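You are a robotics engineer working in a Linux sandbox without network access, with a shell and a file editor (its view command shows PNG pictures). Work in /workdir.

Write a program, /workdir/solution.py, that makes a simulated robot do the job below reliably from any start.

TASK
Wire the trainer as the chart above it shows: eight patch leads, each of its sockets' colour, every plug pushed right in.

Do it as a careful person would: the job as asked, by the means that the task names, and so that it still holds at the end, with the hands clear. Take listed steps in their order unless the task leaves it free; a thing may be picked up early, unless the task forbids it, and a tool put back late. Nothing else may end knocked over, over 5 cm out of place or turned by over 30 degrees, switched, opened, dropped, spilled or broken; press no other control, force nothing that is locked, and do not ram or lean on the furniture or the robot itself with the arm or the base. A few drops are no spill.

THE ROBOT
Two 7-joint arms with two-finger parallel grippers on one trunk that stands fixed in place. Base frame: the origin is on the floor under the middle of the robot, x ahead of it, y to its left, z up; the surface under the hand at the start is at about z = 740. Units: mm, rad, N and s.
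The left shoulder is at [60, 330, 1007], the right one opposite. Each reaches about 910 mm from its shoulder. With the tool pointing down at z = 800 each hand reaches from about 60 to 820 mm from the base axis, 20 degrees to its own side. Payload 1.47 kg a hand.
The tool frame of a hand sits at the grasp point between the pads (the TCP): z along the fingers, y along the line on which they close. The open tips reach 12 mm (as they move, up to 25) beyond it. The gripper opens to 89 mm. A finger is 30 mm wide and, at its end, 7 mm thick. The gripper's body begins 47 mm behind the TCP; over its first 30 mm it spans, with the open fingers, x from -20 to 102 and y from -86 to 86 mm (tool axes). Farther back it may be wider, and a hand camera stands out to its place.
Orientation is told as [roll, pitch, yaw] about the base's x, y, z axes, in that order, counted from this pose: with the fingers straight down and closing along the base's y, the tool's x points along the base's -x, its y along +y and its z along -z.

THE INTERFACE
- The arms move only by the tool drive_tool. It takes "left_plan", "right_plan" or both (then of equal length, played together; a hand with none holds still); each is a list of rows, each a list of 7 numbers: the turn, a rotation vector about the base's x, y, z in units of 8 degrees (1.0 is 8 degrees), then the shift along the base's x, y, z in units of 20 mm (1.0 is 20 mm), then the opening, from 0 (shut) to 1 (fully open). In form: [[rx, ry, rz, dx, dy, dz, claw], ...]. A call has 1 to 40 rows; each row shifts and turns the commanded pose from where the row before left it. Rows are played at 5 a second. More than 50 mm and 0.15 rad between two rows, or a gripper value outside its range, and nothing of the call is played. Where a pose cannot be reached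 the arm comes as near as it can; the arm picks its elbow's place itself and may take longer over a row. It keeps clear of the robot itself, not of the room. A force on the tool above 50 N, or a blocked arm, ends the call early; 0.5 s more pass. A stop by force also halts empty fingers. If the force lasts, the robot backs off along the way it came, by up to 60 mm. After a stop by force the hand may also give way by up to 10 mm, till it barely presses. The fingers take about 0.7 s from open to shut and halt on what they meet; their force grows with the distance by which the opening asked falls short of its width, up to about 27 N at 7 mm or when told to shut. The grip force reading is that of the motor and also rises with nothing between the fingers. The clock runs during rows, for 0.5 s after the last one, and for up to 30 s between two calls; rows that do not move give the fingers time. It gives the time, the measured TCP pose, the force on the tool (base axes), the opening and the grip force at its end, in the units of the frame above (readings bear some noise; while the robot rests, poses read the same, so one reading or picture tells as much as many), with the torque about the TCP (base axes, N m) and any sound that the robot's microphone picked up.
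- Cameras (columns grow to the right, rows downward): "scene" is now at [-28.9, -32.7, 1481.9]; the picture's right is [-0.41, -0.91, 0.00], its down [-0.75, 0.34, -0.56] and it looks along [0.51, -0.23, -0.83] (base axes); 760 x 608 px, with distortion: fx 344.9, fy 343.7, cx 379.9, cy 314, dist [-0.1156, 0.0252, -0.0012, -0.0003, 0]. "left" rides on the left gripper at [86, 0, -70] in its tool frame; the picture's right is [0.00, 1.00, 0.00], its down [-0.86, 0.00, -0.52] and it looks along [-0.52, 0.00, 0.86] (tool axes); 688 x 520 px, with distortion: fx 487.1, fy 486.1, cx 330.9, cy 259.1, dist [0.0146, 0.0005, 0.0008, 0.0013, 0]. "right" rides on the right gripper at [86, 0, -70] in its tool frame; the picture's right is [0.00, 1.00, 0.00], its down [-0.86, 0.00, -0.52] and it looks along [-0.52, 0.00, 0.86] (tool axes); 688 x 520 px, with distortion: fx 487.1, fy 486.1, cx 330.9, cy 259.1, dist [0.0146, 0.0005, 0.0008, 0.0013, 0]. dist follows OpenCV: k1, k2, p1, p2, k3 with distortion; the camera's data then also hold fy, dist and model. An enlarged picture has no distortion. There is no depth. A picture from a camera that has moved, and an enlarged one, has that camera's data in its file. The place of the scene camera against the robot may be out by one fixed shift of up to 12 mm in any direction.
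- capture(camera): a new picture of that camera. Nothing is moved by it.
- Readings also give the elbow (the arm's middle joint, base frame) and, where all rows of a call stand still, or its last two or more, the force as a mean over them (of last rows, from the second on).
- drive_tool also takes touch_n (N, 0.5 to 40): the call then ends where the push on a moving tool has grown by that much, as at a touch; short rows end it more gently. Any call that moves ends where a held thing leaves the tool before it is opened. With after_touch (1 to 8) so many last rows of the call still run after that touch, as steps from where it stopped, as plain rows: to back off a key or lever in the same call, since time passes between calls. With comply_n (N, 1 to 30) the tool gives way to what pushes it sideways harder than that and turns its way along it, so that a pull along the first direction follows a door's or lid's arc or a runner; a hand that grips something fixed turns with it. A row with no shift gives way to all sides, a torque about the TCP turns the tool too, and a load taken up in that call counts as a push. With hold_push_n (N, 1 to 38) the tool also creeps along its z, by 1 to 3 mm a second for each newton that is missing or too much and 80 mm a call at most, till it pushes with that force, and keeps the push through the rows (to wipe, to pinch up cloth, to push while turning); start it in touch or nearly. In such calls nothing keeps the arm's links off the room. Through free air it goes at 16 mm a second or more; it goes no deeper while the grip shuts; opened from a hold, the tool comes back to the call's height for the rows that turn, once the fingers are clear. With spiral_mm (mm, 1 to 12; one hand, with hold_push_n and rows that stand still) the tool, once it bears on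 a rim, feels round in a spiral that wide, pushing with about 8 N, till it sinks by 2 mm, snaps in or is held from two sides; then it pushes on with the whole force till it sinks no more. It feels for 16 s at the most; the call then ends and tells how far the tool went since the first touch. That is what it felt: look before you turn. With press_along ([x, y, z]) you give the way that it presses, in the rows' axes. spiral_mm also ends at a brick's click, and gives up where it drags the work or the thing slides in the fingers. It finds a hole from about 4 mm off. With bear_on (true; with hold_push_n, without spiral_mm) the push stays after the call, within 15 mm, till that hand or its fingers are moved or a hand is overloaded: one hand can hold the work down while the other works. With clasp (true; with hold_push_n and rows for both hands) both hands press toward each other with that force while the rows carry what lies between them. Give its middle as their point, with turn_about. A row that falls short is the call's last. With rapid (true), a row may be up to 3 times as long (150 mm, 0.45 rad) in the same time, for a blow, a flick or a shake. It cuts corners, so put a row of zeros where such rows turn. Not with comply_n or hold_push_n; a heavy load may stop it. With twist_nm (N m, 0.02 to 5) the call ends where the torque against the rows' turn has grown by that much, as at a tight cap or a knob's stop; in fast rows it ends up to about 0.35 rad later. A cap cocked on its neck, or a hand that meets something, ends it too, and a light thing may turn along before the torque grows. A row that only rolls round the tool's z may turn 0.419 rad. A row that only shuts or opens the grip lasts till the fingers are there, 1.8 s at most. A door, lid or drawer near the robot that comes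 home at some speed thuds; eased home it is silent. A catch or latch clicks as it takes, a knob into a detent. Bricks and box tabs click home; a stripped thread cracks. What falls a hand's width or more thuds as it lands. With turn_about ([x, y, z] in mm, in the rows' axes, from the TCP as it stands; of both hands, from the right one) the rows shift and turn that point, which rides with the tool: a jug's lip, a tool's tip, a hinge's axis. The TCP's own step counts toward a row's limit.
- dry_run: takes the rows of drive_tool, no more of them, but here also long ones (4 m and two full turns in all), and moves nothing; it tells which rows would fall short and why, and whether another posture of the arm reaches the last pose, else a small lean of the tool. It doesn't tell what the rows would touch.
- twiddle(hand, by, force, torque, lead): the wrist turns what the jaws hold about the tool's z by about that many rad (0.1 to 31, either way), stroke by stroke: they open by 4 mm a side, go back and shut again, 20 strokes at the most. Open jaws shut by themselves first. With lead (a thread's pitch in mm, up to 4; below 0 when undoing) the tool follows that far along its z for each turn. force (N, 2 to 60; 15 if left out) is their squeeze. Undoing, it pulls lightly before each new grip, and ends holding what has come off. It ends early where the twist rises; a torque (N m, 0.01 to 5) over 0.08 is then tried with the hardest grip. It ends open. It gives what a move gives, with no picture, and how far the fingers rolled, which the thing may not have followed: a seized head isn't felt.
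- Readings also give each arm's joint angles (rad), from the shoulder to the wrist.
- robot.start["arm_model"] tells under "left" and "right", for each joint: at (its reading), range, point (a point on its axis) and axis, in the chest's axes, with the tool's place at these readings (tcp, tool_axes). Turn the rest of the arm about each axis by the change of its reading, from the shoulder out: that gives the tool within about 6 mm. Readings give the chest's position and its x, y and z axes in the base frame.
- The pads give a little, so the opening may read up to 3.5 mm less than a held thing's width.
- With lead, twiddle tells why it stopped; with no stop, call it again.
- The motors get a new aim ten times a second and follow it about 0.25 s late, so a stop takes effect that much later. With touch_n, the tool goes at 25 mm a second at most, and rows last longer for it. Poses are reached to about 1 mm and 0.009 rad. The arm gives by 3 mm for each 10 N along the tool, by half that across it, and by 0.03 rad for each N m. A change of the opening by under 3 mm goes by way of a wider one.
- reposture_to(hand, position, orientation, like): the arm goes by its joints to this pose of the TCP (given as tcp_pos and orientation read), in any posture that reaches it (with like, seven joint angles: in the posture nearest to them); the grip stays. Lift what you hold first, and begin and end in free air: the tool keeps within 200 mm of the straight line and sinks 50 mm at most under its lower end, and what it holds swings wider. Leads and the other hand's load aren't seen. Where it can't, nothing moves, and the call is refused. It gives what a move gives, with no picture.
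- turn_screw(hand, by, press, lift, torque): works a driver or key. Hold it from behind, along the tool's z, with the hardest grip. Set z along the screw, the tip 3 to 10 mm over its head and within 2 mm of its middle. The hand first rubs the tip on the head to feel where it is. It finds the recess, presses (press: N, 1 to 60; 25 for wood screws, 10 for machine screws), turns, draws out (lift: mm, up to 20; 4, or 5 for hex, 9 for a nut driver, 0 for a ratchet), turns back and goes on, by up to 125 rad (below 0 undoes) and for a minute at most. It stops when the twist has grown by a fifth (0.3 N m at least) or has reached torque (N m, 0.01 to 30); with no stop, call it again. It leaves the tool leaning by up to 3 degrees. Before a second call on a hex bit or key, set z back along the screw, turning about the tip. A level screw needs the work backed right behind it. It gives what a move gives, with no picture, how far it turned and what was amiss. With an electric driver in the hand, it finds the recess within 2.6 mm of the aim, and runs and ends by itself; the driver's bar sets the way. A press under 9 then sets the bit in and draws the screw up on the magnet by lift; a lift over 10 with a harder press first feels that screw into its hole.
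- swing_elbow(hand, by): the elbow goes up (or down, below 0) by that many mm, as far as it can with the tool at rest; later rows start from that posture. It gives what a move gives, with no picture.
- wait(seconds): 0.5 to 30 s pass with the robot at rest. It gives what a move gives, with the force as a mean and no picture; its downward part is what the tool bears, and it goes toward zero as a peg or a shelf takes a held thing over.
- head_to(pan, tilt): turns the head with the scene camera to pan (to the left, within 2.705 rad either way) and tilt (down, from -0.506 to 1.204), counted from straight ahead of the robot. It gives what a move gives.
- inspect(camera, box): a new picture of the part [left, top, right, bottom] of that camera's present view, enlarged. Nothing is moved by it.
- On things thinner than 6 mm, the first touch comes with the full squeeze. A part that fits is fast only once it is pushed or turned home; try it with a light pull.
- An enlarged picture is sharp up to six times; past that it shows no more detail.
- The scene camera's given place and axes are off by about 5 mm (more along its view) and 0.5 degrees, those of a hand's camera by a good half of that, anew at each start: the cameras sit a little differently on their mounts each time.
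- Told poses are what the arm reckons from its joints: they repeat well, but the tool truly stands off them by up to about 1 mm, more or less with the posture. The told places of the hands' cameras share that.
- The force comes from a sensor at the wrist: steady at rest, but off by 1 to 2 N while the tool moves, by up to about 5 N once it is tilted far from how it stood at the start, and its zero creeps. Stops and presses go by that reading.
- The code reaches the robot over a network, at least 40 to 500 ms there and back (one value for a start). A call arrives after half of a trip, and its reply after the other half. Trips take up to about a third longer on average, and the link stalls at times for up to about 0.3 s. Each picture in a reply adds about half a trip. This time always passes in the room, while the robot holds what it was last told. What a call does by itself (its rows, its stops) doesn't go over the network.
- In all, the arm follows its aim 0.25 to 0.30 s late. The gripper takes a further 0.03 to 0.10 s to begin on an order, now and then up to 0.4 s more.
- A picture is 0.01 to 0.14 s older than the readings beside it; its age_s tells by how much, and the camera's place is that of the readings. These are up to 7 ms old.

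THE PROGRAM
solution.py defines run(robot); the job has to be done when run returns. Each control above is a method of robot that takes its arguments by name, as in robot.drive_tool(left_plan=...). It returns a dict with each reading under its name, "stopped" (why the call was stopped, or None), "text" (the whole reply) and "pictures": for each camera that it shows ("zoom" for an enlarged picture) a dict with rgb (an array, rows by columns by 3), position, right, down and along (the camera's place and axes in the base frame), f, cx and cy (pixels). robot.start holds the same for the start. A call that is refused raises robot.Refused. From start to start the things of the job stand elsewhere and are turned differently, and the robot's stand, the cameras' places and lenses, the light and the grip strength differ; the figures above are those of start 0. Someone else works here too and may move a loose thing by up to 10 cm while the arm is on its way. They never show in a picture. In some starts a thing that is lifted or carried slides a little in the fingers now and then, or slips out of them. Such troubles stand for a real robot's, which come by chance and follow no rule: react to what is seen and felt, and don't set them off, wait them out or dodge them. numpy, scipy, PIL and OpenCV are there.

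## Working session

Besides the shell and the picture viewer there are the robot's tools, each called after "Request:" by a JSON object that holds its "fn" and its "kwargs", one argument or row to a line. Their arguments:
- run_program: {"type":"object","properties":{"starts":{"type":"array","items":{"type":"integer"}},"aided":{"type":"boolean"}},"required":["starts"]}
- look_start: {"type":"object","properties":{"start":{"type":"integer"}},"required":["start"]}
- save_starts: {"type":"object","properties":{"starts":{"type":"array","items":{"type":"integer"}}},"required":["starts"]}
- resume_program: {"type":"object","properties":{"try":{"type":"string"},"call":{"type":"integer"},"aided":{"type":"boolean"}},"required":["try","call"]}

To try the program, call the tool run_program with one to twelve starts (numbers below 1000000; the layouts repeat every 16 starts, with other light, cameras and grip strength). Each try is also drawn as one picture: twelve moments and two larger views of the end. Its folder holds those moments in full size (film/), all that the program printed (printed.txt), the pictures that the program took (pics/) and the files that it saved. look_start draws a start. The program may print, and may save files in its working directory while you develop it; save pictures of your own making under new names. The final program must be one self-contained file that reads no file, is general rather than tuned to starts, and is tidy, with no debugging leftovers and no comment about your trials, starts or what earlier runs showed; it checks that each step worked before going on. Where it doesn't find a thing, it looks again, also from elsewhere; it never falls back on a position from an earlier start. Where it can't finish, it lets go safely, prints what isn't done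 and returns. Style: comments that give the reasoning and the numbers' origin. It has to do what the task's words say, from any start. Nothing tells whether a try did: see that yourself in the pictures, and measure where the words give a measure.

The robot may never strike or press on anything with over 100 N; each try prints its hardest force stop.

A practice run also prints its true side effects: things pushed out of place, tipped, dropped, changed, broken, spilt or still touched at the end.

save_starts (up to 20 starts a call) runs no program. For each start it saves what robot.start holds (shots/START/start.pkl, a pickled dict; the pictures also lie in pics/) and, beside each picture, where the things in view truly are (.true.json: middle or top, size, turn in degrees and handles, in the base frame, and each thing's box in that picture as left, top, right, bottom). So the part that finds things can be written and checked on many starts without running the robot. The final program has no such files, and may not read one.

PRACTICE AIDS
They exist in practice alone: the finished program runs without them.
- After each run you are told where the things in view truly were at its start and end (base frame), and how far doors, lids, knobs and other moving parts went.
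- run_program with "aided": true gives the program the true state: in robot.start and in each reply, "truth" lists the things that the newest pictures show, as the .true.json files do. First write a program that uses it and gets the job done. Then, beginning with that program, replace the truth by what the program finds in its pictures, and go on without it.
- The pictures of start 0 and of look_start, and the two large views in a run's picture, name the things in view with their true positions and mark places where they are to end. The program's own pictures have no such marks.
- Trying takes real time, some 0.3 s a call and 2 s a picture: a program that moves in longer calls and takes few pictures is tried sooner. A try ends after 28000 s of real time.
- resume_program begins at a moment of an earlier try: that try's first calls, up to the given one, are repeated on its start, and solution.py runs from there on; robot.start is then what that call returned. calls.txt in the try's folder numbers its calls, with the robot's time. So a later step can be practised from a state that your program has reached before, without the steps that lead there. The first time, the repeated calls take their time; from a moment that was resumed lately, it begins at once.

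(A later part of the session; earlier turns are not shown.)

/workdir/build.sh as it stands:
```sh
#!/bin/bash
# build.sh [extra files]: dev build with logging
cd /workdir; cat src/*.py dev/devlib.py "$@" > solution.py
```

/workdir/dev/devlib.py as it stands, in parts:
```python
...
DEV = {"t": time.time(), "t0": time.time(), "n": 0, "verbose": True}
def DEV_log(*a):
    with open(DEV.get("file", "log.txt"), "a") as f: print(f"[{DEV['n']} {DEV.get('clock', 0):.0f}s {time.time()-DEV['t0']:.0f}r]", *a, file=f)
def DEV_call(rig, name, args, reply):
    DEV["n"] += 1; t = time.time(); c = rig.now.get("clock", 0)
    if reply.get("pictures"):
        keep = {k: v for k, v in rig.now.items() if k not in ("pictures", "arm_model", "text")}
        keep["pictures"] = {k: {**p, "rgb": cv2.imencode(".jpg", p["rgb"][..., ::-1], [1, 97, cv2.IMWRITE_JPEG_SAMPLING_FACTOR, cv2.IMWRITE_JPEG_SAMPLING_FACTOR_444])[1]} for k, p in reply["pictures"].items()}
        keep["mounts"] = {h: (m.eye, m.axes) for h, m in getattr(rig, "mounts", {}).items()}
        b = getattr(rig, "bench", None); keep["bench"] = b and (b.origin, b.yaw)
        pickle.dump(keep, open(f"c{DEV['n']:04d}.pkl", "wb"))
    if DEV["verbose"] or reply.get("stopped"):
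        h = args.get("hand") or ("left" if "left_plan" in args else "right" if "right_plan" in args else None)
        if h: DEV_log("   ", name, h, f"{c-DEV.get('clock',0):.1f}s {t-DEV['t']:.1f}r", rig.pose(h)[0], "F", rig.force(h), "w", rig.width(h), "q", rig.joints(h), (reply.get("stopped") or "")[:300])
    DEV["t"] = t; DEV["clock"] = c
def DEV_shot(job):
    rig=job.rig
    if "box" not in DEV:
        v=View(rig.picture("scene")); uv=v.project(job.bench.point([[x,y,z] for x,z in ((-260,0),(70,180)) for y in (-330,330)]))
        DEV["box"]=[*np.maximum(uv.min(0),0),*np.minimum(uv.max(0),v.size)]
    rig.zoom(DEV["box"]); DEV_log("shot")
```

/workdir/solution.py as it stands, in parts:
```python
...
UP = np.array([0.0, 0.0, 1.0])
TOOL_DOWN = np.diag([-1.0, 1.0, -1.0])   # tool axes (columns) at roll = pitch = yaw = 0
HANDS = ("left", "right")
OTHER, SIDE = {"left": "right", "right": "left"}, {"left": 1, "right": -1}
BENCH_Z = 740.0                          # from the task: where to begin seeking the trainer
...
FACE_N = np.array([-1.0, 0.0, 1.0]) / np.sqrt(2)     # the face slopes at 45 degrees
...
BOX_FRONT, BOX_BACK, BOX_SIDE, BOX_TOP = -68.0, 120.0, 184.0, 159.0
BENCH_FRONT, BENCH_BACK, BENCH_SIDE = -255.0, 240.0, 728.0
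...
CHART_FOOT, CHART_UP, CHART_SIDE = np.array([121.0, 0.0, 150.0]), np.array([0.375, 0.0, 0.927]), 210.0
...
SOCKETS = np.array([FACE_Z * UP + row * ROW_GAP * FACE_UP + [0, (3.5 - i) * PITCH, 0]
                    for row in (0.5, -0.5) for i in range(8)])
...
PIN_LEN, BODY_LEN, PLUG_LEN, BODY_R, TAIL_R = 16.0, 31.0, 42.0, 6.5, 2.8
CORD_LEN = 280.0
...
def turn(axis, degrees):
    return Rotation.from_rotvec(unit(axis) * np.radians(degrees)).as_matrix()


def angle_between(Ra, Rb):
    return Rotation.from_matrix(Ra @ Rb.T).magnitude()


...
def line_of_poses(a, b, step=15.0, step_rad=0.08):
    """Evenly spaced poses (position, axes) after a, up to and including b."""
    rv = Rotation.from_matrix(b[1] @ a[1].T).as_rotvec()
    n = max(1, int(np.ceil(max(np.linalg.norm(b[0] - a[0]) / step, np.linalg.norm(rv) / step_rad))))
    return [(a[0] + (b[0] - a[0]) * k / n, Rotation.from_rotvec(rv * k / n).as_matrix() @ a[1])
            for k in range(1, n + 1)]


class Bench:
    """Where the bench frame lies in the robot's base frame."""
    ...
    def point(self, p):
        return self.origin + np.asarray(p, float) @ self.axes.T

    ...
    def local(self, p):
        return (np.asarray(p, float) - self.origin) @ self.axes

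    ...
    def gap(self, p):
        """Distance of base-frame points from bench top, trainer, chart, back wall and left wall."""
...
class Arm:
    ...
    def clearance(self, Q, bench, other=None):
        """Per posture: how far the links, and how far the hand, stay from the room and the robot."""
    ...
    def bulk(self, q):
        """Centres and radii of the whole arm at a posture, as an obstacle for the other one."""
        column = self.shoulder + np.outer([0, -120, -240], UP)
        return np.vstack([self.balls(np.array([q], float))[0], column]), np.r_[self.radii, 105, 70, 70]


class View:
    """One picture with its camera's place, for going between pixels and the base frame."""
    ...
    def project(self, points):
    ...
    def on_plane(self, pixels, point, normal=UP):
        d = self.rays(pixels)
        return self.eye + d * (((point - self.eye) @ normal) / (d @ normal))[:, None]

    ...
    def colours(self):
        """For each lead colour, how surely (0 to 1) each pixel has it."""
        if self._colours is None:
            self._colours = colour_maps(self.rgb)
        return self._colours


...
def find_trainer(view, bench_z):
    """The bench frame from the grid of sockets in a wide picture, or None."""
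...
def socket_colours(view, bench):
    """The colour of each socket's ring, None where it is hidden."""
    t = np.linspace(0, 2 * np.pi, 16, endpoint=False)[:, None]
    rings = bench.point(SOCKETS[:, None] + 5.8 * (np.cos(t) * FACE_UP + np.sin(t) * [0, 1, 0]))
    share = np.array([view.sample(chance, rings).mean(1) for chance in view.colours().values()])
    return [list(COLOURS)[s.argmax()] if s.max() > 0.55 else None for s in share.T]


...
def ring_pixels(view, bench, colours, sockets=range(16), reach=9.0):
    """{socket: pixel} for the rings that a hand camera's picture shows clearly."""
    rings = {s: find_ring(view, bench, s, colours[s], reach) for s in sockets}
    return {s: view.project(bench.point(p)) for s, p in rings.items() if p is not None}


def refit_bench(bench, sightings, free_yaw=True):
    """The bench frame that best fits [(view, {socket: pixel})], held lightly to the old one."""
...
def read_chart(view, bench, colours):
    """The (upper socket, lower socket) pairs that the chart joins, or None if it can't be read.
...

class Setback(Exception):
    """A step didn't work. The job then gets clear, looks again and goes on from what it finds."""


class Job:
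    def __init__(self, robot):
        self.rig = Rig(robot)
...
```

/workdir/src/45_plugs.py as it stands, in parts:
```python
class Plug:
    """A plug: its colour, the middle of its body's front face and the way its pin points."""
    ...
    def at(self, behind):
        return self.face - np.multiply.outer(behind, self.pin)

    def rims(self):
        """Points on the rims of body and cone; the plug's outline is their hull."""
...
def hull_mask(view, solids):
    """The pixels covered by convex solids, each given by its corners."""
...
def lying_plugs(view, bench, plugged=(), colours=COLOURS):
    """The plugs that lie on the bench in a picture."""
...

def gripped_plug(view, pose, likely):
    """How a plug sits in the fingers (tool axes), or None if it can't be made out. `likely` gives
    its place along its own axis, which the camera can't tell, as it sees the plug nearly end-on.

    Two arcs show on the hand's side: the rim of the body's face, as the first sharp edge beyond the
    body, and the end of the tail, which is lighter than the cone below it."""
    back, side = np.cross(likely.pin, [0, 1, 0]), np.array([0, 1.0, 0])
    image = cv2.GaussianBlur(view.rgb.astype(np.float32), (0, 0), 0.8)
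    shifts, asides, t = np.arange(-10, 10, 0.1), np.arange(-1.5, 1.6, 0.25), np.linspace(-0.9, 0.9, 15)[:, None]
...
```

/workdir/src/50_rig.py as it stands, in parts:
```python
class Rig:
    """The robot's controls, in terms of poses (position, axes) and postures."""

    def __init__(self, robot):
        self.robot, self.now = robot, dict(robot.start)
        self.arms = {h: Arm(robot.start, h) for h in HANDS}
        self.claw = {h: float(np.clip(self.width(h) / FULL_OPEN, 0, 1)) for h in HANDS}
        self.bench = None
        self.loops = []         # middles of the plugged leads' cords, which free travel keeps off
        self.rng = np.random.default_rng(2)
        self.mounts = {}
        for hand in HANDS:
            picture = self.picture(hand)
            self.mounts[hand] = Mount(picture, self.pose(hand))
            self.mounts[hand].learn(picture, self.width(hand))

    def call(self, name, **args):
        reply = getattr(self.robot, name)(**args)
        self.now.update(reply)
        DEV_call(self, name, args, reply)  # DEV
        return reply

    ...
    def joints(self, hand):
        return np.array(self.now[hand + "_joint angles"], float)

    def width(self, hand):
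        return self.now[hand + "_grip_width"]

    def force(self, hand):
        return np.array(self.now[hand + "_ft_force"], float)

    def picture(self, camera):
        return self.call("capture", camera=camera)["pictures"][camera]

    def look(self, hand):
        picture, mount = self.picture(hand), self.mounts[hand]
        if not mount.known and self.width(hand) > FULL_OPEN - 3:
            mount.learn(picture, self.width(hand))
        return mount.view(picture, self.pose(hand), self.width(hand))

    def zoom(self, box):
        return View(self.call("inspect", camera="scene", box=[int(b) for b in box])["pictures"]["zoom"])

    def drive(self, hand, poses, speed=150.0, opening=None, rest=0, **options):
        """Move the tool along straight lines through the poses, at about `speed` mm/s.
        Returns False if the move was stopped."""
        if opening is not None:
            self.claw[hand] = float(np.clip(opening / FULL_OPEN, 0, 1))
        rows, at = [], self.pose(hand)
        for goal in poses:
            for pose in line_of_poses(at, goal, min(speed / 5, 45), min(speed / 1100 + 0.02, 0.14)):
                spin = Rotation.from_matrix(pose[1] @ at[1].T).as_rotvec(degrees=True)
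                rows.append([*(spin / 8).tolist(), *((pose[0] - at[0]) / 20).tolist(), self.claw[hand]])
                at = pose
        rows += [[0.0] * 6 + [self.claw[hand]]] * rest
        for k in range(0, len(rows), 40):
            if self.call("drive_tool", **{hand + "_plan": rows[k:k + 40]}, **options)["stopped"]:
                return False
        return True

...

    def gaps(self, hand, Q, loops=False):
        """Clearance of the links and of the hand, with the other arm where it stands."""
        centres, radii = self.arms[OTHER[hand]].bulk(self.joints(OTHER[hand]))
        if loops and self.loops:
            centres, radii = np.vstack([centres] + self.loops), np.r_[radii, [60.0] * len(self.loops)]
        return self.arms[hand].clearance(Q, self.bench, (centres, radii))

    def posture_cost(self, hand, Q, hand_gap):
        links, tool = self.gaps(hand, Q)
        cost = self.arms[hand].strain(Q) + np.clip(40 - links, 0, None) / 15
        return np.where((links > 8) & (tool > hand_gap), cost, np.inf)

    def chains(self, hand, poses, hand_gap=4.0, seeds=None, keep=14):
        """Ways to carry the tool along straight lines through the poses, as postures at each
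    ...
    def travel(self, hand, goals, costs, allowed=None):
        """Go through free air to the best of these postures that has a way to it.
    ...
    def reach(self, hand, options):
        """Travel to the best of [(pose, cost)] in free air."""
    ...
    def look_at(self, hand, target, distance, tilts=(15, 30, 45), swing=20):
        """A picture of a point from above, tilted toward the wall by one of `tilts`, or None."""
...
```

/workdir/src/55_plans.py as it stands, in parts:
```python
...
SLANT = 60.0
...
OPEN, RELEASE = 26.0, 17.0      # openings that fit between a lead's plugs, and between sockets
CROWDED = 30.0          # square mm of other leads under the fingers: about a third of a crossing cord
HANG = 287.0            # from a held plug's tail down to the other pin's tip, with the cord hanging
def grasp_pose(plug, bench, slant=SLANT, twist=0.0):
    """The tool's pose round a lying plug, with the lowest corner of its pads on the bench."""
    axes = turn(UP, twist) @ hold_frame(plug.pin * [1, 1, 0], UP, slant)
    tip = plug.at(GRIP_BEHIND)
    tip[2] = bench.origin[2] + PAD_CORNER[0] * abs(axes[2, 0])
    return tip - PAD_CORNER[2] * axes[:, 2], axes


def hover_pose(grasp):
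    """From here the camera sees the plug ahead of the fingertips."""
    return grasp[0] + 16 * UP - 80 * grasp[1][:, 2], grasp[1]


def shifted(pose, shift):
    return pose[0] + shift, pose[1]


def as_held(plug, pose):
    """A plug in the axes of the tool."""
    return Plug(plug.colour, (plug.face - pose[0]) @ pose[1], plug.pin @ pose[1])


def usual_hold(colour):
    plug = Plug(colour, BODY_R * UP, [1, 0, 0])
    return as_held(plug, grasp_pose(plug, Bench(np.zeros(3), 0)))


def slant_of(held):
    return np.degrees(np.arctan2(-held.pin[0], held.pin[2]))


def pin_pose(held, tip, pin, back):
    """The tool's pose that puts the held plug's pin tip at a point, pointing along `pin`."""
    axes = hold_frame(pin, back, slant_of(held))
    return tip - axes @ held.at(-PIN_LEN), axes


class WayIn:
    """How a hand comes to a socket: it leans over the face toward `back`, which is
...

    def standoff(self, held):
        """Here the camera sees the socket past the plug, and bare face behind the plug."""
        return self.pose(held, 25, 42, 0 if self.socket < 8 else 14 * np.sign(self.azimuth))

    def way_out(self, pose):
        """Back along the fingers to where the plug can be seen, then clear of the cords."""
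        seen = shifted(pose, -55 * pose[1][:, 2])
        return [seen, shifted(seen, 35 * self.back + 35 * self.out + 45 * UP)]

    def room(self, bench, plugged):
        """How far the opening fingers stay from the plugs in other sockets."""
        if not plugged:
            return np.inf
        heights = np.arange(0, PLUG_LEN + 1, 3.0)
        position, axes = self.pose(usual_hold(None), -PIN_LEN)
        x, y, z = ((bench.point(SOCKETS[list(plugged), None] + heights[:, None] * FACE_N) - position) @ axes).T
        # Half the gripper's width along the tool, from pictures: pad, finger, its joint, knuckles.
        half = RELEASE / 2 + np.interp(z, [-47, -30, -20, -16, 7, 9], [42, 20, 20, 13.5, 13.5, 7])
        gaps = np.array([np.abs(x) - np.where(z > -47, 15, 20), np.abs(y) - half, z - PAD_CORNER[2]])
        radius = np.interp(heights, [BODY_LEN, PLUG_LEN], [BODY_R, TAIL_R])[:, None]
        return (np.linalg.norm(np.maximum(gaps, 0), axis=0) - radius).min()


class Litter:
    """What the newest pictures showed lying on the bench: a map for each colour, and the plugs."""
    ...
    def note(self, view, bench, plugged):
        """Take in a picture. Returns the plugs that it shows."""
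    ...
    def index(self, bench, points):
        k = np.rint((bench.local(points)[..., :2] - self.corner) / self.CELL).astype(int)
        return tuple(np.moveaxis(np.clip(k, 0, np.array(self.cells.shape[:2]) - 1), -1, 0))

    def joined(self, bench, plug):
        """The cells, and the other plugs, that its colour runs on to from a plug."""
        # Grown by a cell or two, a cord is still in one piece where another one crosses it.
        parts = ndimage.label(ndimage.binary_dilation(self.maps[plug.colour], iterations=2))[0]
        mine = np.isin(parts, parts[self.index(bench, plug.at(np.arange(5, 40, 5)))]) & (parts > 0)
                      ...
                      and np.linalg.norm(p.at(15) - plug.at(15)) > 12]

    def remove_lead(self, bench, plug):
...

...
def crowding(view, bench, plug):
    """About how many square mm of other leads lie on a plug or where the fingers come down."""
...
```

View /workdir/tmp/a.png

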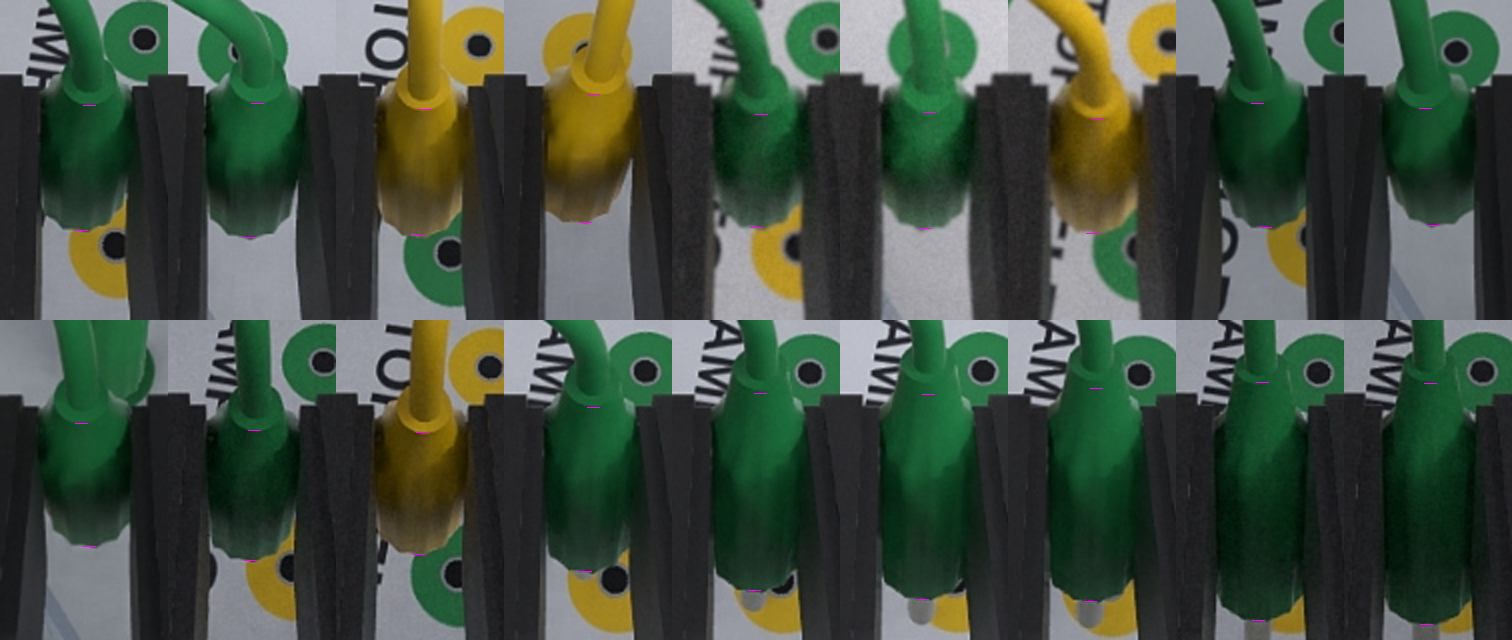

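```bash
cd /workdir && python - <<'E'
p='src/50_rig.py'; s=open(p).read()
s=s.replace('''class Rig:
    """The robot's controls''','''class Setback(Exception):
    """A step didn't work. The job then gets clear, looks again and goes on from what it finds."""


class Rig:
    """The robot's controls''')
s=s.replace('''        self.bench = None
        self.loops = []         # middles of the plugged leads' cords, which free travel keeps off
''','''        self.aim = {h: self.pose(h) for h in HANDS}     # the commanded poses, from which rows count
        self.parked = set()
        self.bench = None
        self.loops = []         # middles of the plugged leads' cords, which free travel keeps off
''')
a=s.index("        rows, at = [], self.pose(hand)"); b=s.index("    def gaps(self")
s=s[:a]+'''        path = [self.aim[hand]]
        for goal in poses:
            path += line_of_poses(path[-1], goal, min(speed / 5, 45), min(speed / 1100 + 0.02, 0.14))
        path += path[-1:] * rest
        for part in (path[k:k + 41] for k in range(0, len(path) - 1, 40)):
            rows = [[*(Rotation.from_matrix(b[1] @ a[1].T).as_rotvec(degrees=True) / 8).tolist(),
                     *((b[0] - a[0]) / 20).tolist(), self.claw[hand]] for a, b in zip(part, part[1:])]
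            reply = self.call("drive_tool", **{hand + "_plan": rows}, **options)
            self.aim[hand] = part[-1]
            if "on the row's line" in reply["text"]:
                # After a touch the commanded pose stays on the way, as far along as the tool got.
                fine = part[:1] + [p for a, b in zip(part, part[1:]) for p in line_of_poses(a, b, 0.2)]
                self.aim[hand] = min(fine, key=lambda p: np.linalg.norm(p[0] - self.pose(hand)[0]))
            elif reply["stopped"] or "now the measured" in reply["text"]:
                self.aim[hand] = self.pose(hand)
            DEV_err(self, hand)  # DEV
            if reply["stopped"]:
                return False
        return True

    def grip(self, hand, opening):
        self.drive(hand, [], opening=opening, rest=1)

    def heard(self, sound):
        return any(line.startswith("heard") and sound in line for line in self.now["text"].splitlines())

    def reposture(self, hand, q):
        """Go to a posture by the joints. False if the robot refuses."""
        position, axes = self.arms[hand].pose(q)
        try:
            reply = self.call("reposture_to", hand=hand, position=position.tolist(), like=list(map(float, q)),
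                              orientation=Rotation.from_matrix(axes @ TOOL_DOWN).as_euler("xyz").tolist())
        except self.robot.Refused as refusal:
            DEV_log("refused", refusal)  # DEV
            return False
        self.aim[hand] = self.pose(hand) if reply["stopped"] else (position, axes)
        DEV_err(self, hand)  # DEV
        if reply["stopped"]:
            raise Setback("the %s arm was stopped: %s" % (hand, reply["stopped"]))
        return True

'''+s[b:]
a=s.index("    def gaps(self"); b=s.index("    def posture_cost")
s=s[:a]+'''    def gaps(self, hand, Q, travelling=False):
        """Clearance of the links and of the hand. A plan for later leaves out an arm that will be
        parked by then, and the cords, between which the fingers have to work."""
        centres, radii = self.arms[OTHER[hand]].bulk(self.joints(OTHER[hand]))
        if travelling:
            centres, radii = np.vstack([centres] + self.loops), np.r_[radii, [60.0] * len(self.loops)]
        return self.arms[hand].clearance(Q, self.bench, (centres, radii) if travelling or OTHER[hand] in self.parked else None)

'''+s[b:]
open(p,'w').write(s)

p='src/55_plans.py'; s=open(p).read()
a=s.index("    def standoff(self"); b=s.index("    def way_out(")
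s=s[:a]+'''    def standoff(self, held, aside=0.0):
        """Here the camera sees the socket past the plug, and bare face behind the plug."""
        return self.pose(held, 25, 42, aside + (0 if self.socket < 8 else -8 * np.sign(self.azimuth)))

'''+s[b:]
open(p,'w').write(s)

p='dev/devlib.py'; s=open(p).read()
s=s.replace('''def DEV_shot(job):''','''def DEV_err(rig,hand):
    p,a=rig.pose(hand); q,b=rig.aim[hand]
    with open("err.txt","a") as f: print(DEV['n'],DEV['name'],*(p-q).round(2),round(np.degrees(angle_between(a,b)),2),round(float(np.linalg.norm(rig.force(hand))),1),int(bool(rig.now.get("stopped"))),file=f)
def DEV_shot(job):''')
s=s.replace('''DEV["n"] += 1; t''','''DEV["n"] += 1; DEV["name"]=name; t''')
s=s.replace('''(reply.get("stopped") or "")[:300])''','''(reply.get("stopped") or "").replace("the force on the tool changed by as much as was asked; the commanded pose now lies on the row's line, as far along as the tool got","TOUCH")[:300],
            [l for l in reply.get("text","").splitlines() if not l.startswith(("left_","right_","chest","head ","clock","truth","stopped"))] or "")''')
open(p,'w').write(s)
E
cat > src/60_job.py <<'E'
class Job:
    """Each lead is lifted by one plug, which goes into the lower socket; on the way there its other
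    plug is laid in front of the trainer, from where it is taken to the upper socket. So one hand is
    enough for a lead, and the two take turns."""

    def __init__(self, robot):
        self.rig = Rig(robot)
        self.litter = Litter()
        self.colours, self.pairs = [None] * 16, None
        self.plugged = set()        # sockets that have their plug
        self.laid = {}              # socket: where its lead's free plug is expected
        self.held = None            # the plug last gripped, in the tool's axes
        self.near = {}              # hand: the bench frame as its camera last saw it from close by

    @property
    def bench(self):
        return self.rig.bench

    # ---- finding the trainer and reading the chart ----

    def wide_views(self):
        """Pictures in which to seek the trainer, from more and more places."""
        rig = self.rig
        view = View(rig.robot.start["pictures"]["scene"])
        middle = [*view.size * 0.25, *view.size * 0.75]
        yield view
        yield rig.zoom(middle)
        for hand in HANDS:
            yield rig.look(hand)
        for hand in HANDS:
            # The hands start high over the bench, and may be what hides it.
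            rig.drive(hand, [shifted(rig.pose(hand), [-30, 130 * SIDE[hand], 20])])
            yield rig.look(hand)
        yield rig.zoom(middle)
        for tilt in (0.9, 0.6):
            for pan in (0.0, 0.45, -0.45, 0.9, -0.9):
                rig.call("head_to", pan=pan, tilt=tilt)
                yield rig.zoom(middle)

    def note_colours(self, view, bench):
        self.colours = [new or old for old, new in zip(self.colours, socket_colours(view, bench))]

    def find_bench(self):
        """Find the trainer roughly, then to a millimetre with a hand's camera."""
        rig = self.rig
        rough = next((b for b in (find_trainer(v, BENCH_Z) for v in self.wide_views()) if b), None)
        if rough is None:
            raise Setback("the trainer isn't in sight")
        rig.bench = Bench([*rough.origin[:2], BENCH_Z], rough.yaw)
        first = HANDS[int(rough.origin[1] < 0)]
        for (distance, aside), hand in itertools.product(((420, 30), (470, 70)), (first, OTHER[first])):
            self.begin(hand)
            view = rig.look_at(hand, self.bench.point([-60, aside * SIDE[hand], 50]), distance, (30, 15, 45), 40)
            bench = view and find_trainer(view, BENCH_Z)
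            if bench:
                self.note_colours(view, bench)
                rig.bench = refit_bench(bench, [(view, ring_pixels(view, bench, self.colours))])
                self.litter.note(view, self.bench, ())
                DEV_log("bench", self.bench.origin, np.degrees(self.bench.yaw))  # DEV
                return
        raise Setback("no hand's camera could make out the sockets")

    def scene_view(self, corners):
        """An enlarged picture of these bench-frame points, with the head turned to them."""
        rig, corners = self.rig, self.bench.point(corners)
        way = corners.mean(0) - View(rig.robot.start["pictures"]["scene"]).eye
        rig.call("head_to", pan=float(np.arctan2(way[1], way[0])),
                 tilt=float(min(1.2, np.arctan2(-way[2], np.hypot(*way[:2])))))
        view = View(rig.picture("scene"))
        uv = view.project(corners)
        return rig.zoom([*np.maximum(uv.min(0) - 8, 0), *np.minimum(uv.max(0) + 8, view.size)])

    def learn_chart(self):
        for hand in HANDS:
            self.park(hand)
        corners = [(x, y, z) for x, z in ((BOX_FRONT, 20), (BENCH_BACK, 440)) for y in (-CHART_SIDE, CHART_SIDE)]
        for hand in (None,) + HANDS:
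            if hand is None:
                view = self.scene_view(corners)
                # The scene camera's place is too uncertain to go by the bench frame of the hands.
                bench = find_trainer(view, BENCH_Z) or self.bench
            else:
                self.begin(hand)
                view = self.rig.look_at(hand, self.bench.point(CHART_FOOT + 90 * CHART_UP), 500, (60, 50, 70))
                bench = self.bench
            if view:
                self.note_colours(view, bench)
                self.pairs = read_chart(view, bench, self.colours)
                if self.pairs:
                    return
        raise Setback("the chart can't be read")

    # ---- taking turns ----

    def park(self, hand):
        """Put a hand high up at its own side, out of the other one's way and out of the picture."""
        if hand not in self.rig.parked and self.rig.reach(hand, [
                ((self.bench.point([x, y * SIDE[hand], 350]), TOOL_DOWN), (560 - y) / 80 + abs(x + 150) / 150)
                for x in (-60, -150, -260) for y in (560, 490, 420)]):
            self.rig.parked.add(hand)

    def begin(self, hand):
        self.park(OTHER[hand])
        self.rig.parked.discard(hand)

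    def at_work(self):
        """The hands, the one that is out first."""
        return sorted(HANDS, key=lambda h: h in self.rig.parked)

    def go(self, hand, poses, speed=150.0, **options):
        """Drive through the poses, and make sure that the tool got there."""
        rig = self.rig
        if not rig.drive(hand, poses, speed, **options):
            raise Setback("the %s hand was stopped: %s" % (hand, rig.now["stopped"]))
        position, axes = rig.pose(hand)
        if np.linalg.norm(position - poses[-1][0]) > 6 or angle_between(axes, poses[-1][1]) > 0.06:
            raise Setback("the %s hand fell short of its pose" % hand)

    def holding(self, hand):
        """A plug's 13 mm read as about 12 between the pads."""
        return self.rig.claw[hand] == 0 and self.rig.width(hand) > 9

    def check_hold(self, hand):
        if not self.holding(hand):
            raise Setback("the %s plug slipped out of the fingers" % self.held.colour)

    # ---- plugs on the bench ----

    def survey(self, hand, spot, distance=440, **options):
        """Look at a part of the bench. Returns the picture and the plugs that lie there."""
        view = self.rig.look_at(hand, self.bench.point([*spot, 0]), distance, **options)
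        found = self.litter.note(view, self.bench, self.plugged) if view else []
        DEV_log("survey", np.round(spot), " ".join("%s(%d,%d) %.2f c%d" % (p.colour[0], *self.bench.local(p.face)[:2], p.outline, p.crowding) for p in found))  # DEV
        return view, found

    def ways_to_take(self, hand, plug, onward, **style):
        """Postures (over the plug, round it, then at the poses onward(grasp)) and their costs."""
        grasp = grasp_pose(plug, self.bench, **style)
        return self.rig.chains(hand, [hover_pose(grasp), grasp, *onward(grasp)], 2.0)

    def take(self, hand, plug, ways, costs, crowd_limit=np.inf, **style):
        """Pick up a lying plug, after a last look from just over it. Returns it as it lay."""
        rig = self.rig
        self.begin(hand)
        opening = OPEN + 0.6 * abs(style.get("twist", 0))
        if abs(rig.width(hand) - opening) > 3:
            rig.grip(hand, opening)
        if rig.travel(hand, ways[:, 0], costs) is None:
            raise Setback("no way to the %s plug" % plug.colour)
        view = rig.look(hand)
        near = [p for p in lying_plugs(view, self.bench, self.plugged, [plug.colour])
                if np.linalg.norm(p.at(15) - plug.at(15)) < 18 and p.pin @ plug.pin > 0.9]
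        if not near:
            raise Setback("the %s plug isn't where it was" % plug.colour)
        DEV_log("close look", near[0].face - plug.face, near[0].outline, "crowding", round(crowding(view, self.bench, near[0])))  # DEV
        plug = max(near, key=lambda p: p.outline)
        if crowding(view, self.bench, plug) > crowd_limit:
            raise Setback("another lead lies against the %s plug" % plug.colour)
        grasp = grasp_pose(plug, self.bench, **style)
        # The last 16 mm, a little more than a plug's height, are felt for.
        self.go(hand, [shifted(grasp, 16 * UP)], 110)
        touched = not rig.drive(hand, [shifted(grasp, -5 * UP)], 15, touch_n=2.0)
        DEV_log("touch", touched, rig.pose(hand)[0] - grasp[0])  # DEV
        if rig.pose(hand)[0][2] - grasp[0][2] > 5.5:
            raise Setback("the fingers came down on something")
        rig.grip(hand, 0)
        if not self.holding(hand) or rig.width(hand) > 14.5:
            rig.grip(hand, opening)
            raise Setback("the fingers didn't close on the %s plug alone" % plug.colour)
        self.held = usual_hold(plug.colour, style.get("slant", SLANT))
        return plug

    def places(self, hand, colour, spots, pin):
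        """Ways to lay a plug that now points along `pin` at one of the spots (x, y, cost), best first:
        little turned, clear of other leads, and pointing away from the hand's own side."""
        room, found = self.litter.room(), []
        inward = self.bench.way([0, -SIDE[hand], 0])
        for (x, y, cost), swing in itertools.product(spots, (0, -20, 20, -45, 45, -90, 90, 135, -135, 180)):
            place = Plug(colour, self.bench.point([x, y, BODY_R]), turn(UP, swing) @ (pin * [1, 1, 0]))
            clear = room[self.litter.index(self.bench, place.at(np.arange(-10, 50, 10)))].min()
            if self.bench.local(place.at(PLUG_LEN))[0] > BENCH_FRONT + 40:
                found.append((cost + abs(swing) / 60 + max(0, 30 - clear) / 5 + 2 * (1 - inward @ place.pin), place))
        return [place for _, place in sorted(found, key=lambda p: p[0])]

    def spots_near(self, hand, point, least=0):
        """Spots beside the trainer, at least so far from a point; the nearest cost least."""
        here = self.bench.local(point)
        spots = [(x, y * SIDE[hand]) for x in range(-190, 60, 30) for y in range(130, 400, 30) if x < -125 or y > 230]
        return [(x, y, np.hypot(x - here[0], y - here[1]) / 80) for x, y in spots
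                if np.hypot(x - here[0], y - here[1]) >= least]

    def spots_below(self, socket):
        """Spots in front of the trainer that a lead in this socket reaches with slack."""
        return [(x, SOCKETS[socket, 1] + y, abs(x + 170) / 40 + abs(abs(y) - 100) / 100)
                for x in (-150, -170, -190) for y in range(-150, 151, 30)]

    def put_down(self, hand, grasp):
        """Lower the held plug from just over this pose, let it go and back off."""
        rig = self.rig
        rig.drive(hand, [shifted(grasp, -3 * UP)], 20, touch_n=2.0)
        rig.grip(hand, OPEN)
        self.go(hand, [shifted(rig.aim[hand], 16 * UP), hover_pose(grasp)], 120)

    def move_plug(self, hand, plug, spots, usable):
        """Take a plug by any grip that reaches it, and lay it at the best of the spots at which
        usable(plug) holds. Returns it as it was laid, or None if there is no way."""
        styles = sorted((abs(slant - 70) / 30 + abs(twist) / 12 + (slant > 90), slant, twist)
                        for slant in (60, 75, 90, 105, 120) for twist in (0, -15, 15, -30, 30))
        styles = list(itertools.islice((dict(slant=s, twist=t) for _, s, t in styles if self.ways_to_take(
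            hand, plug, lambda g: [], slant=s, twist=t)[1].min(initial=np.inf) < 7), 4))
        places = filter(usable, self.places(hand, plug.colour, spots, plug.pin)[:40]) if styles else ()
        for place, style in ((p, s) for p in itertools.islice(places, 4) for s in styles):
            # Closing fingers turn the plug square to themselves, so the twist isn't put down with it.
            target = grasp_pose(place, self.bench, style["slant"])

            def onward(grasp):
                return [shifted(grasp, 50 * UP), shifted(target, 50 * UP), shifted(target, 16 * UP)]

            ways, costs = self.ways_to_take(hand, plug, onward, **style)
            if costs.min(initial=np.inf) < 7:
                DEV_log("move plug", plug.colour, self.bench.local(plug.face), "to", self.bench.local(place.face), place.pin, style, costs.min())  # DEV
                self.take(hand, plug, ways, costs, **style)
                self.go(hand, onward(self.rig.aim[hand]), 120)
                self.put_down(hand, target)
                return place
        return None

    def set_aside(self, hand, socket):
        """Lay the held plug on the bench, under a socket. Returns it as it was laid."""
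        rig, bench = self.rig, self.bench
        pose = rig.pose(hand)
        x, _, z = bench.local(pose[0])
        clear = [pose, shifted(pose, bench.way(30 * FACE_N)),
                 shifted(pose, bench.way([min(-20, -150 - x), 0, max(20, 190 - z)]))]
        pin = pose[1] @ self.held.pin
        for place in self.places(hand, self.held.colour, self.spots_below(socket), pin + 2 * pose[1][:, 2])[:60]:
            target = grasp_pose(place, bench)
            poses = clear + [shifted(target, 70 * UP), shifted(target, 22 * UP)]
            if len(rig.chains(hand, poses, 2.0, [rig.joints(hand)])[1]):
                self.go(hand, poses[1:], 100)
                self.put_down(hand, target)
                return place
        # The hand can't be turned to lay it flat: it lets go as low as it gets.
        rig.drive(hand, clear[1:], 100)
        rig.drive(hand, [shifted(clear[-1], -bench.local(clear[-1][0])[2] * UP)], 25, touch_n=3.0)
        rig.grip(hand, OPEN)
        return Plug(self.held.colour, rig.pose(hand)[0], pin)

    def lift_poses(self, grasp, inward):
        """Straight up till the lead hangs free; toward the robot by `inward` if the reach is short."""
        return [shifted(grasp, 60 * UP), shifted(grasp, (HANG + 45) * UP + self.bench.way([-inward, 0, 0]))]

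    def take_lead(self, hand, colour, then):
        """Find a lead of a colour and lift it by one plug. `then` are postures wanted afterwards."""
        side = SIDE[hand]
        self.begin(hand)
        for spot in ((-40, 290 * side), (60, 330 * side), (-150, 330 * side), (-130, 0), (-60, 520 * side), (-110, -230 * side)):
            found = [p for p in self.survey(hand, spot)[1] if p.colour == colour and p.outline > 0.62
                     and not self.belongs_to_plugged(p)]
            if not found:
                continue

            def trouble(plug):
                # A lead whose plugs are both free lies on top. Those near the sockets go first,
                # as that clears the strip where free plugs are laid.
                mates = sorted(self.litter.joined(self.bench, plug)[1], key=lambda p: np.linalg.norm(p.face - plug.face))
                x, y = self.bench.local(plug.face)[:2]
                return (min(plug.crowding, 100) / 10 + sum(min(p.crowding, 60) / 25 for p in mates[:1])
                        + 6 * (1 - plug.outline) + abs(y) / 200 + max(0, x + 100) / 100)

            options = []
            for plug in sorted(found, key=trouble):
                if plug.crowding > CROWDED or options and trouble(plug) > min(o[0] for o in options):
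                    continue
                for inward in (0, 70, 140):
                    ways, costs = self.ways_to_take(hand, plug, lambda g: self.lift_poses(g, inward))
                    if costs.min(initial=np.inf) < 6:
                        options.append((trouble(plug) + costs.min() / 2, plug, inward, ways, costs))
                        break
            if not options:
                self.bring_out(hand, sorted(found, key=trouble))
                raise Setback("a lead had to be moved first")
            _, plug, inward, ways, costs = min(options, key=lambda o: o[0])
            costs = costs + 0.5 * np.linalg.norm(ways[:, None, -1] - then, axis=2).min(1)
            plug = self.take(hand, plug, ways, costs, 1.5 * CROWDED)
            self.litter.remove_lead(self.bench, plug)
            self.go(hand, self.lift_poses(self.rig.aim[hand], inward), 170)
            return
        raise Setback("no %s lead is in sight" % colour)

    def belongs_to_plugged(self, plug):
        return any(np.linalg.norm(plug.face - free.face) < 30 for socket, free in self.laid.items()
                   if free.colour == plug.colour and socket in self.plugged)

    def bring_out(self, hand, plugs):
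        """None of these plugs can be taken by the usual grip: move one, or the lead that lies on it."""
        def moved(plug, least):
            return self.move_plug(hand, plug, self.spots_near(hand, plug.face, least), lambda place: self.ways_to_take(
                hand, place, lambda g: self.lift_poses(g, 0))[1].min(initial=np.inf) < 3)

        if any(plug.crowding <= CROWDED and moved(plug, 40) for plug in plugs):
            return
        near = self.litter.index(self.bench, np.array([
            p.at(np.arange(10, 40, 3))[:, None] + np.arange(-20, 21, 3)[:, None] * np.cross(UP, p.pin) for p in plugs]))
        for other in sorted(self.litter.plugs, key=lambda p: p.crowding):
            if other.crowding <= CROWDED and other not in plugs and self.litter.joined(self.bench, other)[0][near].any() \
                    and moved(other, 170):
                return
        any(moved(plug, 80) for plug in plugs)

    # ---- sockets ----

    def way_in(self, socket, hand):
        """The best way for a hand into a socket, between the plugs already there, or None."""
        held, liked = usual_hold(None), (35 if socket < 8 else 80)
        options = []
        for azimuth in (90, 80, 70, 55, 47, 40, 33, 25, 15, 0, -20, -38, -75):
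            way = WayIn(self.bench, hand, socket, azimuth * SIDE[hand])
            room = way.room(self.bench, self.plugged - {socket})
            if room > (2.5 if socket < 8 else -1):
                options.append((abs(azimuth - liked) / 20 + max(0, 8 - room) / 4, way))
        best = (np.inf, None)
        for cost, way in sorted(options, key=lambda o: o[0]):
            if cost < best[0]:
                costs = self.rig.chains(hand, way.in_and_out(held), 2.0)[1]
                best = min(best, (cost + costs.min(initial=np.inf), way), key=lambda o: o[0])
        DEV_log("way in", socket, hand, round(best[0], 1), best[1] and best[1].azimuth)  # DEV
        return best[1] if best[0] < 9 else None

    def ways_in(self, socket, first):
        ways = [way for way in (self.way_in(socket, hand) for hand in (first, OTHER[first])) if way]
        if not ways:
            raise Setback("neither hand can get at socket %d" % socket)
        return ways

    def carry_poses(self, grasp, way):
        """From the bench over the cords and the plugs to a socket's standoff."""
        bench, held = self.bench, usual_hold(None)
        standoff, tip = way.standoff(held), held.at(-PIN_LEN)
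        start, goal = bench.local(grasp[0] + grasp[1] @ tip), bench.local(standoff[0] + standoff[1] @ tip)
        half = line_of_poses(grasp, standoff, np.inf, angle_between(grasp[1], standoff[1]) / 1.99)[0][1]
        return [shifted(grasp, 40 * UP),
                (bench.point([min(start[0] + 40, -120), (start[1] + goal[1]) / 2, 175]) - half @ tip, half),
                (bench.point([goal[0] - 40, goal[1], 192]) - standoff[1] @ tip, standoff[1]), standoff]

    def ways_to_carry(self, plug, way):
        return self.ways_to_take(way.hand, plug, lambda g: self.carry_poses(g, way) + way.in_and_out(usual_hold(None))[1:])

    def plan_laying(self, way, second, colour):
        """Where to lay the lead's free plug on the way to the first socket: on bare bench in front of
        the trainer, and along it, so that it can be taken to the second. Returns the plug as it is to
        lie, the tool's poses from over its touching down on, and postures and costs for the first."""
        bench, held, side = self.bench, usual_hold(colour), np.sign(way.azimuth)
        room, same = self.litter.room(), self.litter.room([colour])
        end = bench.local(way.standoff(held)[0])[1] - 24 * side
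        loops = bench.local(np.array(self.rig.loops).reshape(-1, 3))
        options = []
        for x, toward, lean, far in itertools.product((-150, -170, -190), (1, -1), (0, 15), (70, 100, 130)):
            pin = turn(UP, toward * lean) @ [0, toward, 0]
            tail = np.array([x, end + toward * far, BODY_R])
            plug = Plug(colour, bench.point(tail + PLUG_LEN * pin), bench.way(pin))
            cells = self.litter.index(bench, plug.at(np.arange(-30, 70, 10)))
            hand_room = np.linalg.norm(tail + np.outer([0, -50, -100], pin)[:, None] + 60 * UP - loops, axis=2).min(initial=200)
            options.append((max(0, 45 - room[cells].min()) / 12 + max(0, 70 - same[cells].min()) / 25
                            + max(0, 110 - hand_room) / 25 + abs(far - 110) / 60 + abs(x + 170) / 40
                            + max(0, BENCH_FRONT + 60 - (tail + 58 * pin)[0]) / 15, tail, pin, plug))
        best = None
        for cost, tail, pin, plug in sorted(options, key=lambda o: o[0]):
            if best and cost > best[0] - 0.3:
                break
            # The cord arcs out of the held plug, and hangs 40 mm beyond its tail and 35 mm away from
            # the hand. Once the free pin is down the hand goes on sideways, which lays the plug flat.
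            poses = [way.standoff(held)] + [
                pin_pose(held, bench.point(spot * [1, 1, 0] + [40, 35 * side, height] - (PIN_LEN + PLUG_LEN) * FACE_N),
                         -way.out, way.back)
                for spot, height in ((tail - 90 * pin, HANG - 128), (tail + 58 * pin, HANG), (tail + 58 * pin, HANG + 30))]
            ways, costs = self.rig.chains(way.hand, poses, 2.0)
            if len(ways):
                cost += (costs.min() + self.ways_to_carry(plug, second)[1].min(initial=10)) / 2
                if best is None or cost < best[0]:
                    best = (cost, plug, poses[::-1], ways[:, -1], costs)
        if best is None:
            raise Setback("no place to lay the lead")
        DEV_log("lay", round(best[0], 1), bench.local(best[1].face), best[1].pin)  # DEV
        return best[1:]

    def hangs_free(self, positions, axes, edge):
        """Whether a lead that hangs from the tool at these poses is clear of the trainer, and at
        least `edge` inside the bench's front edge, in case it should slip."""
        held = usual_hold(None)
        x, y, z = self.bench.local(positions + axes @ held.at(PLUG_LEN) - 45 * (axes @ held.pin) * [1, 1, 0]).T
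        return (z > HANG - 10) & ((x < BOX_FRONT - 30) | (np.abs(y) > BOX_SIDE + 15)) & (x > BENCH_FRONT + edge)

    def lay_and_insert(self, way, second):
        """With the lead hanging from the hand: lay its free plug down and put the held one in."""
        rig = self.rig
        self.check_hold(way.hand)
        plug, poses, postures, costs = self.plan_laying(way, second, self.held.colour)
        rules = [lambda p, a: self.hangs_free(p, a, 25), lambda p, a: self.hangs_free(p, a, -40), None]
        if all(rig.travel(way.hand, postures, costs, allowed) is None for allowed in rules):
            raise Setback("the lead couldn't be carried to the trainer")
        self.go(way.hand, poses[1:], 110)
        self.laid[way.socket] = plug
        self.insert(way)

    def line_up(self, way):
        """From the standoff, measure the socket and how the plug sits in the fingers."""
        rig, hand = self.rig, way.hand
        bench, held = self.near.get(hand, self.bench), None
        free = [s for s in range(16) if s not in self.plugged and np.linalg.norm(SOCKETS[s] - SOCKETS[way.socket]) < 130]
        # The lead's own cord may hide the socket; a step to the side uncovers it.
        for aside in (0, 13, -13):
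            self.go(hand, [way.standoff(self.held, aside)], 80)
            self.check_hold(hand)
            view = rig.look(hand)
            held = held or gripped_plug(view, rig.pose(hand), usual_hold(self.held.colour))
            rings = ring_pixels(view, bench, self.colours, free)
            if rings:
                bench = self.near[hand] = refit_bench(bench, [(view, rings)], free_yaw=False)
            way.hole = bench.point(SOCKETS[way.socket])
            if way.socket in rings:
                way.hole = view.on_plane(rings[way.socket], way.hole, way.out)[0]
            DEV_log("rings", list(rings), "bench", bench.origin - self.bench.origin, "hole", way.hole - bench.point(SOCKETS[way.socket]))  # DEV
            if held and (way.socket in rings or len(rings) > 3):
                break
        if held is None or not 48 < slant_of(held) < 76 or not len(
                rig.chains(hand, way.in_and_out(held), 0.0, [rig.joints(hand)])[1]):
            raise Setback("the %s plug sits badly in the fingers" % self.held.colour)
        self.held = held

    def tip(self, way):
        """The held pin's tip from the socket's mouth: how deep in, how far back, how far aside."""
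        position, axes = self.rig.pose(way.hand)
        return np.array([-way.out, way.back, way.aside]) @ (position + axes @ self.held.at(-PIN_LEN) - way.hole)

    def probe(self, way, hops):
        """Feel for the socket at each of the offsets in turn. Returns the one at which the pin went in.
        The pin is lifted between tries, since sliding it over the face turns the plug in the fingers."""
        rig, hand, clear = self.rig, way.hand, 9.0
        for hop in hops:
            self.go(hand, [way.pose(self.held, clear, *hop)], 60)
            before = self.tip(way)  # DEV
            # A pin that misses stops dead at the face; one that is in slides on with 2 to 3 N.
            rig.drive(hand, [way.pose(self.held, -9, *hop)], 9, touch_n=6.0)
            DEV_log("probe", hop, "from", before, "to", self.tip(way), "F", np.array([-way.out, way.back, way.aside]) @ rig.force(hand))  # DEV
            self.check_hold(hand)
            if self.tip(way)[0] > 5:
                return hop
            clear = 4.5 - self.tip(way)[0]
            self.go(hand, [way.pose(self.held, clear, *hop)], 40)
        return None

    def insert(self, way):
        """From the standoff: put the held plug right in and let go."""
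        rig, hand = self.rig, way.hand
        rounds = ([(1.8, 0), (-1.8, 0), (0, 1.8), (0, -1.8)], [(1.6, 1.6), (-1.6, -1.6), (1.6, -1.6), (-1.6, 1.6)],
                  [(3.5, 0), (-3.5, 0), (0, 3.5), (0, -3.5)])
        for hops, push in zip(rounds, (20.0, 24.0, 28.0)):
            self.line_up(way)
            hop = self.probe(way, [(0, 0)] + hops)
            if hop is None:
                continue
            # The last 5 mm take about 10 N; with 20 N the plug's body is on the face.
            snapped = rig.heard("snap")
            rig.drive(hand, [way.pose(self.held, -PIN_LEN - 14, *hop)], 8, touch_n=push)
            DEV_log("push", rig.heard("snap"), self.tip(way), "F", np.array([-way.out, way.back, way.aside]) @ rig.force(hand))  # DEV
            if snapped or rig.heard("snap") or self.tip(way)[0] > PIN_LEN:
                break
            self.go(hand, [way.pose(self.held, 9, *hop)], 25)
        else:
            raise Setback("the pin didn't go into socket %d" % way.socket)
        rig.grip(hand, RELEASE)
        self.plugged.add(way.socket)
        seen, clear = way.way_out(rig.aim[hand])
        self.go(hand, [seen], 90)
        rig.look(hand)  # DEV
        self.go(hand, [clear], 130, opening=OPEN)

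    # ---- one lead ----

    def first_end(self, lower, upper):
        colour = self.colours[lower]
        way = self.ways_in(lower, HANDS[int(SOCKETS[lower, 1] < 0)])[0]
        second = self.ways_in(upper, way.hand)[0]
        then = self.rig.chains(way.hand, way.in_and_out(usual_hold(colour)), 2.0)[0][:, 0]
        self.take_lead(way.hand, colour, then)
        self.lay_and_insert(way, second)

    def free_plug(self, anchor):
        """The loose end of the lead that is in a socket, or None. Other plugs of its colour may lie
        near it: it is the one that wasn't there before, and to which the colour runs on from the socket."""
        expected, before = self.laid[anchor], list(self.litter.plugs)
        seated = Plug(expected.colour, self.bench.point(SOCKETS[anchor]), self.bench.way(-FACE_N))
        middle = self.bench.local((seated.at(PLUG_LEN) + 2 * expected.face) / 3)[:2]
        looks = ((middle, 350, (10, 25)), (middle, 440, (30, 15)), ((-110, SOCKETS[anchor, 1]), 470, (10, 25)))
        for hand, (spot, distance, tilts) in itertools.product(self.at_work(), looks):
            self.begin(hand)
            view, found = self.survey(hand, spot, distance, tilts=tilts)
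            found = [p for p in found if p.colour == seated.colour and p.outline > 0.5
                     and np.linalg.norm(p.at(PLUG_LEN) - seated.at(PLUG_LEN)) < CORD_LEN + 10]
            signs = [tied + all(np.linalg.norm(p.face - q.face) > 12 or p.pin @ q.pin < 0.9
                                for q in before if q.colour == p.colour)
                     for p, tied in zip(found, tied_to(view, seated, found))]
            DEV_log("free plug signs", signs)  # DEV
            if any(signs):
                return min((p for p, n in zip(found, signs) if n == max(signs)),
                           key=lambda p: np.linalg.norm(p.face - expected.face) + 100 * (1 - p.outline))
        return None

    def second_end(self, anchor, socket):
        plug = self.free_plug(anchor)
        if plug is None:
            raise Setback("the lead's free plug isn't in sight")
        DEV_log("free plug", self.bench.local(plug.face), plug.pin, "planned", self.bench.local(self.laid[anchor].face), self.laid[anchor].pin)  # DEV
        self.laid[anchor] = plug
        self.litter.plugs.remove(plug)
        options = self.ways_in(socket, self.at_work()[0])
        for way in options:
            ways, costs = self.ways_to_carry(plug, way)
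            if costs.min(initial=np.inf) < 9:
                self.take(way.hand, plug, ways, costs)
                self.go(way.hand, self.carry_poses(self.rig.aim[way.hand], way), 130)
                self.insert(way)
                return
        for way, hand in itertools.product(options, self.at_work()):
            place = self.move_plug(hand, plug, self.spots_below(anchor),
                                   lambda p: self.ways_to_carry(p, way)[1].min(initial=np.inf) < 6)
            if place:
                self.laid[anchor] = place
                raise Setback("the free plug had to be turned first")
        raise Setback("the free plug can't be taken")

    def get_clear(self, lower):
        """After a setback: put down what is held, and take the fingers out of the leads."""
        rig = self.rig
        for hand in set(HANDS) - rig.parked:
            if self.holding(hand):
                self.laid[lower] = self.set_aside(hand, lower)
            pose = rig.pose(hand)
            if self.bench.gap(pose[0]) < 70:
                rig.drive(hand, [shifted(pose, -50 * pose[1][:, 2] + 10 * UP), shifted(pose, -60 * pose[1][:, 2] + 60 * UP)], 80)

    def wire(self, upper, lower):
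        for _ in range(6):
            try:
                if lower not in self.plugged:
                    self.first_end(lower, upper)
                if upper not in self.plugged:
                    self.second_end(lower, upper)
                break
            except Setback as setback:
                DEV_log("SETBACK", setback)  # DEV
                self.get_clear(lower)
        if {upper, lower} <= self.plugged:
            del self.laid[lower]
            self.rig.loops.append(self.bench.point((SOCKETS[upper] + SOCKETS[lower]) / 2 + [-85, 0, 25]))

    def run(self):
        self.find_bench()
        self.learn_chart()
        self.begin("left")
        self.survey("left", (-80, 230))
        # Each hand fills its half of the lower row from the middle outward, so that it always
        # comes in over empty sockets.
        for upper, lower in sorted(self.pairs, key=lambda p: (SOCKETS[p[1], 1] > 0, abs(SOCKETS[p[1], 1]))):
            DEV_log("=== lead", upper, lower)  # DEV
            self.wire(upper, lower)
            DEV_shot(self)  # DEV
        for hand in HANDS:
            self.park(hand)
        DEV_shot(self)  # DEV


def run(robot):
    Job(robot).run()
E
python - <<'E'
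p='/workdir/src/55_plans.py'; s=open(p).read()
s=s.replace('''def usual_hold(colour):
    plug = Plug(colour, BODY_R * UP, [1, 0, 0])
    return as_held(plug, grasp_pose(plug, Bench(np.zeros(3), 0)))''','''def usual_hold(colour, slant=SLANT):
    plug = Plug(colour, BODY_R * UP, [1, 0, 0])
    return as_held(plug, grasp_pose(plug, Bench(np.zeros(3), 0), slant))''')
s=s.replace('''    def room(self, bench, plugged):''','''    def in_and_out(self, held):
        seated = self.pose(held, -PIN_LEN)
        return [self.standoff(held), seated, *self.way_out(seated)]

    def room(self, bench, plugged):''')
open(p,'w').write(s)
p='/workdir/src/45_plugs.py'; s=open(p).read()
s=s.replace('''def gripped_plug(''','''def tied_to(view, plug, others):
    """For each of the other plugs, whether its colour runs on to it from a plug in the picture."""
    if not others:
        return []
    # Grown by about 4 mm, a cord is still in one piece where another one crosses it.
    grow = int(4 * view.K[0, 0] / np.linalg.norm(plug.face - view.eye)) * 2 + 1
    parts = ndimage.label(cv2.dilate((view.colours()[plug.colour] > 0.4).astype(np.uint8), np.ones((grow, grow))))[0]
    labels = [set(parts[hull_mask(view, [p.rims()]) > 0]) - {0} for p in [plug] + others]
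    return [int(bool(labels[0] & own)) for own in labels[1:]]


def gripped_plug(''')
open(p,'w').write(s)
E
cat > dev/sum.sh <<'E'
#!/bin/bash
# sum.sh run start [pattern]
grep -v -e "     reposture_to" -e "     drive_tool" /workdir/runs/$(printf %03d $1)_start$2/log.txt | grep -E "${3:-.}" | cut -c1-${4:-190}
E
chmod +x dev/sum.sh; ./build.sh; python -c "import solution"; python -m pyflakes solution.py 2>&1 | head
```

```text
python3.13: No module named pyflakes
```

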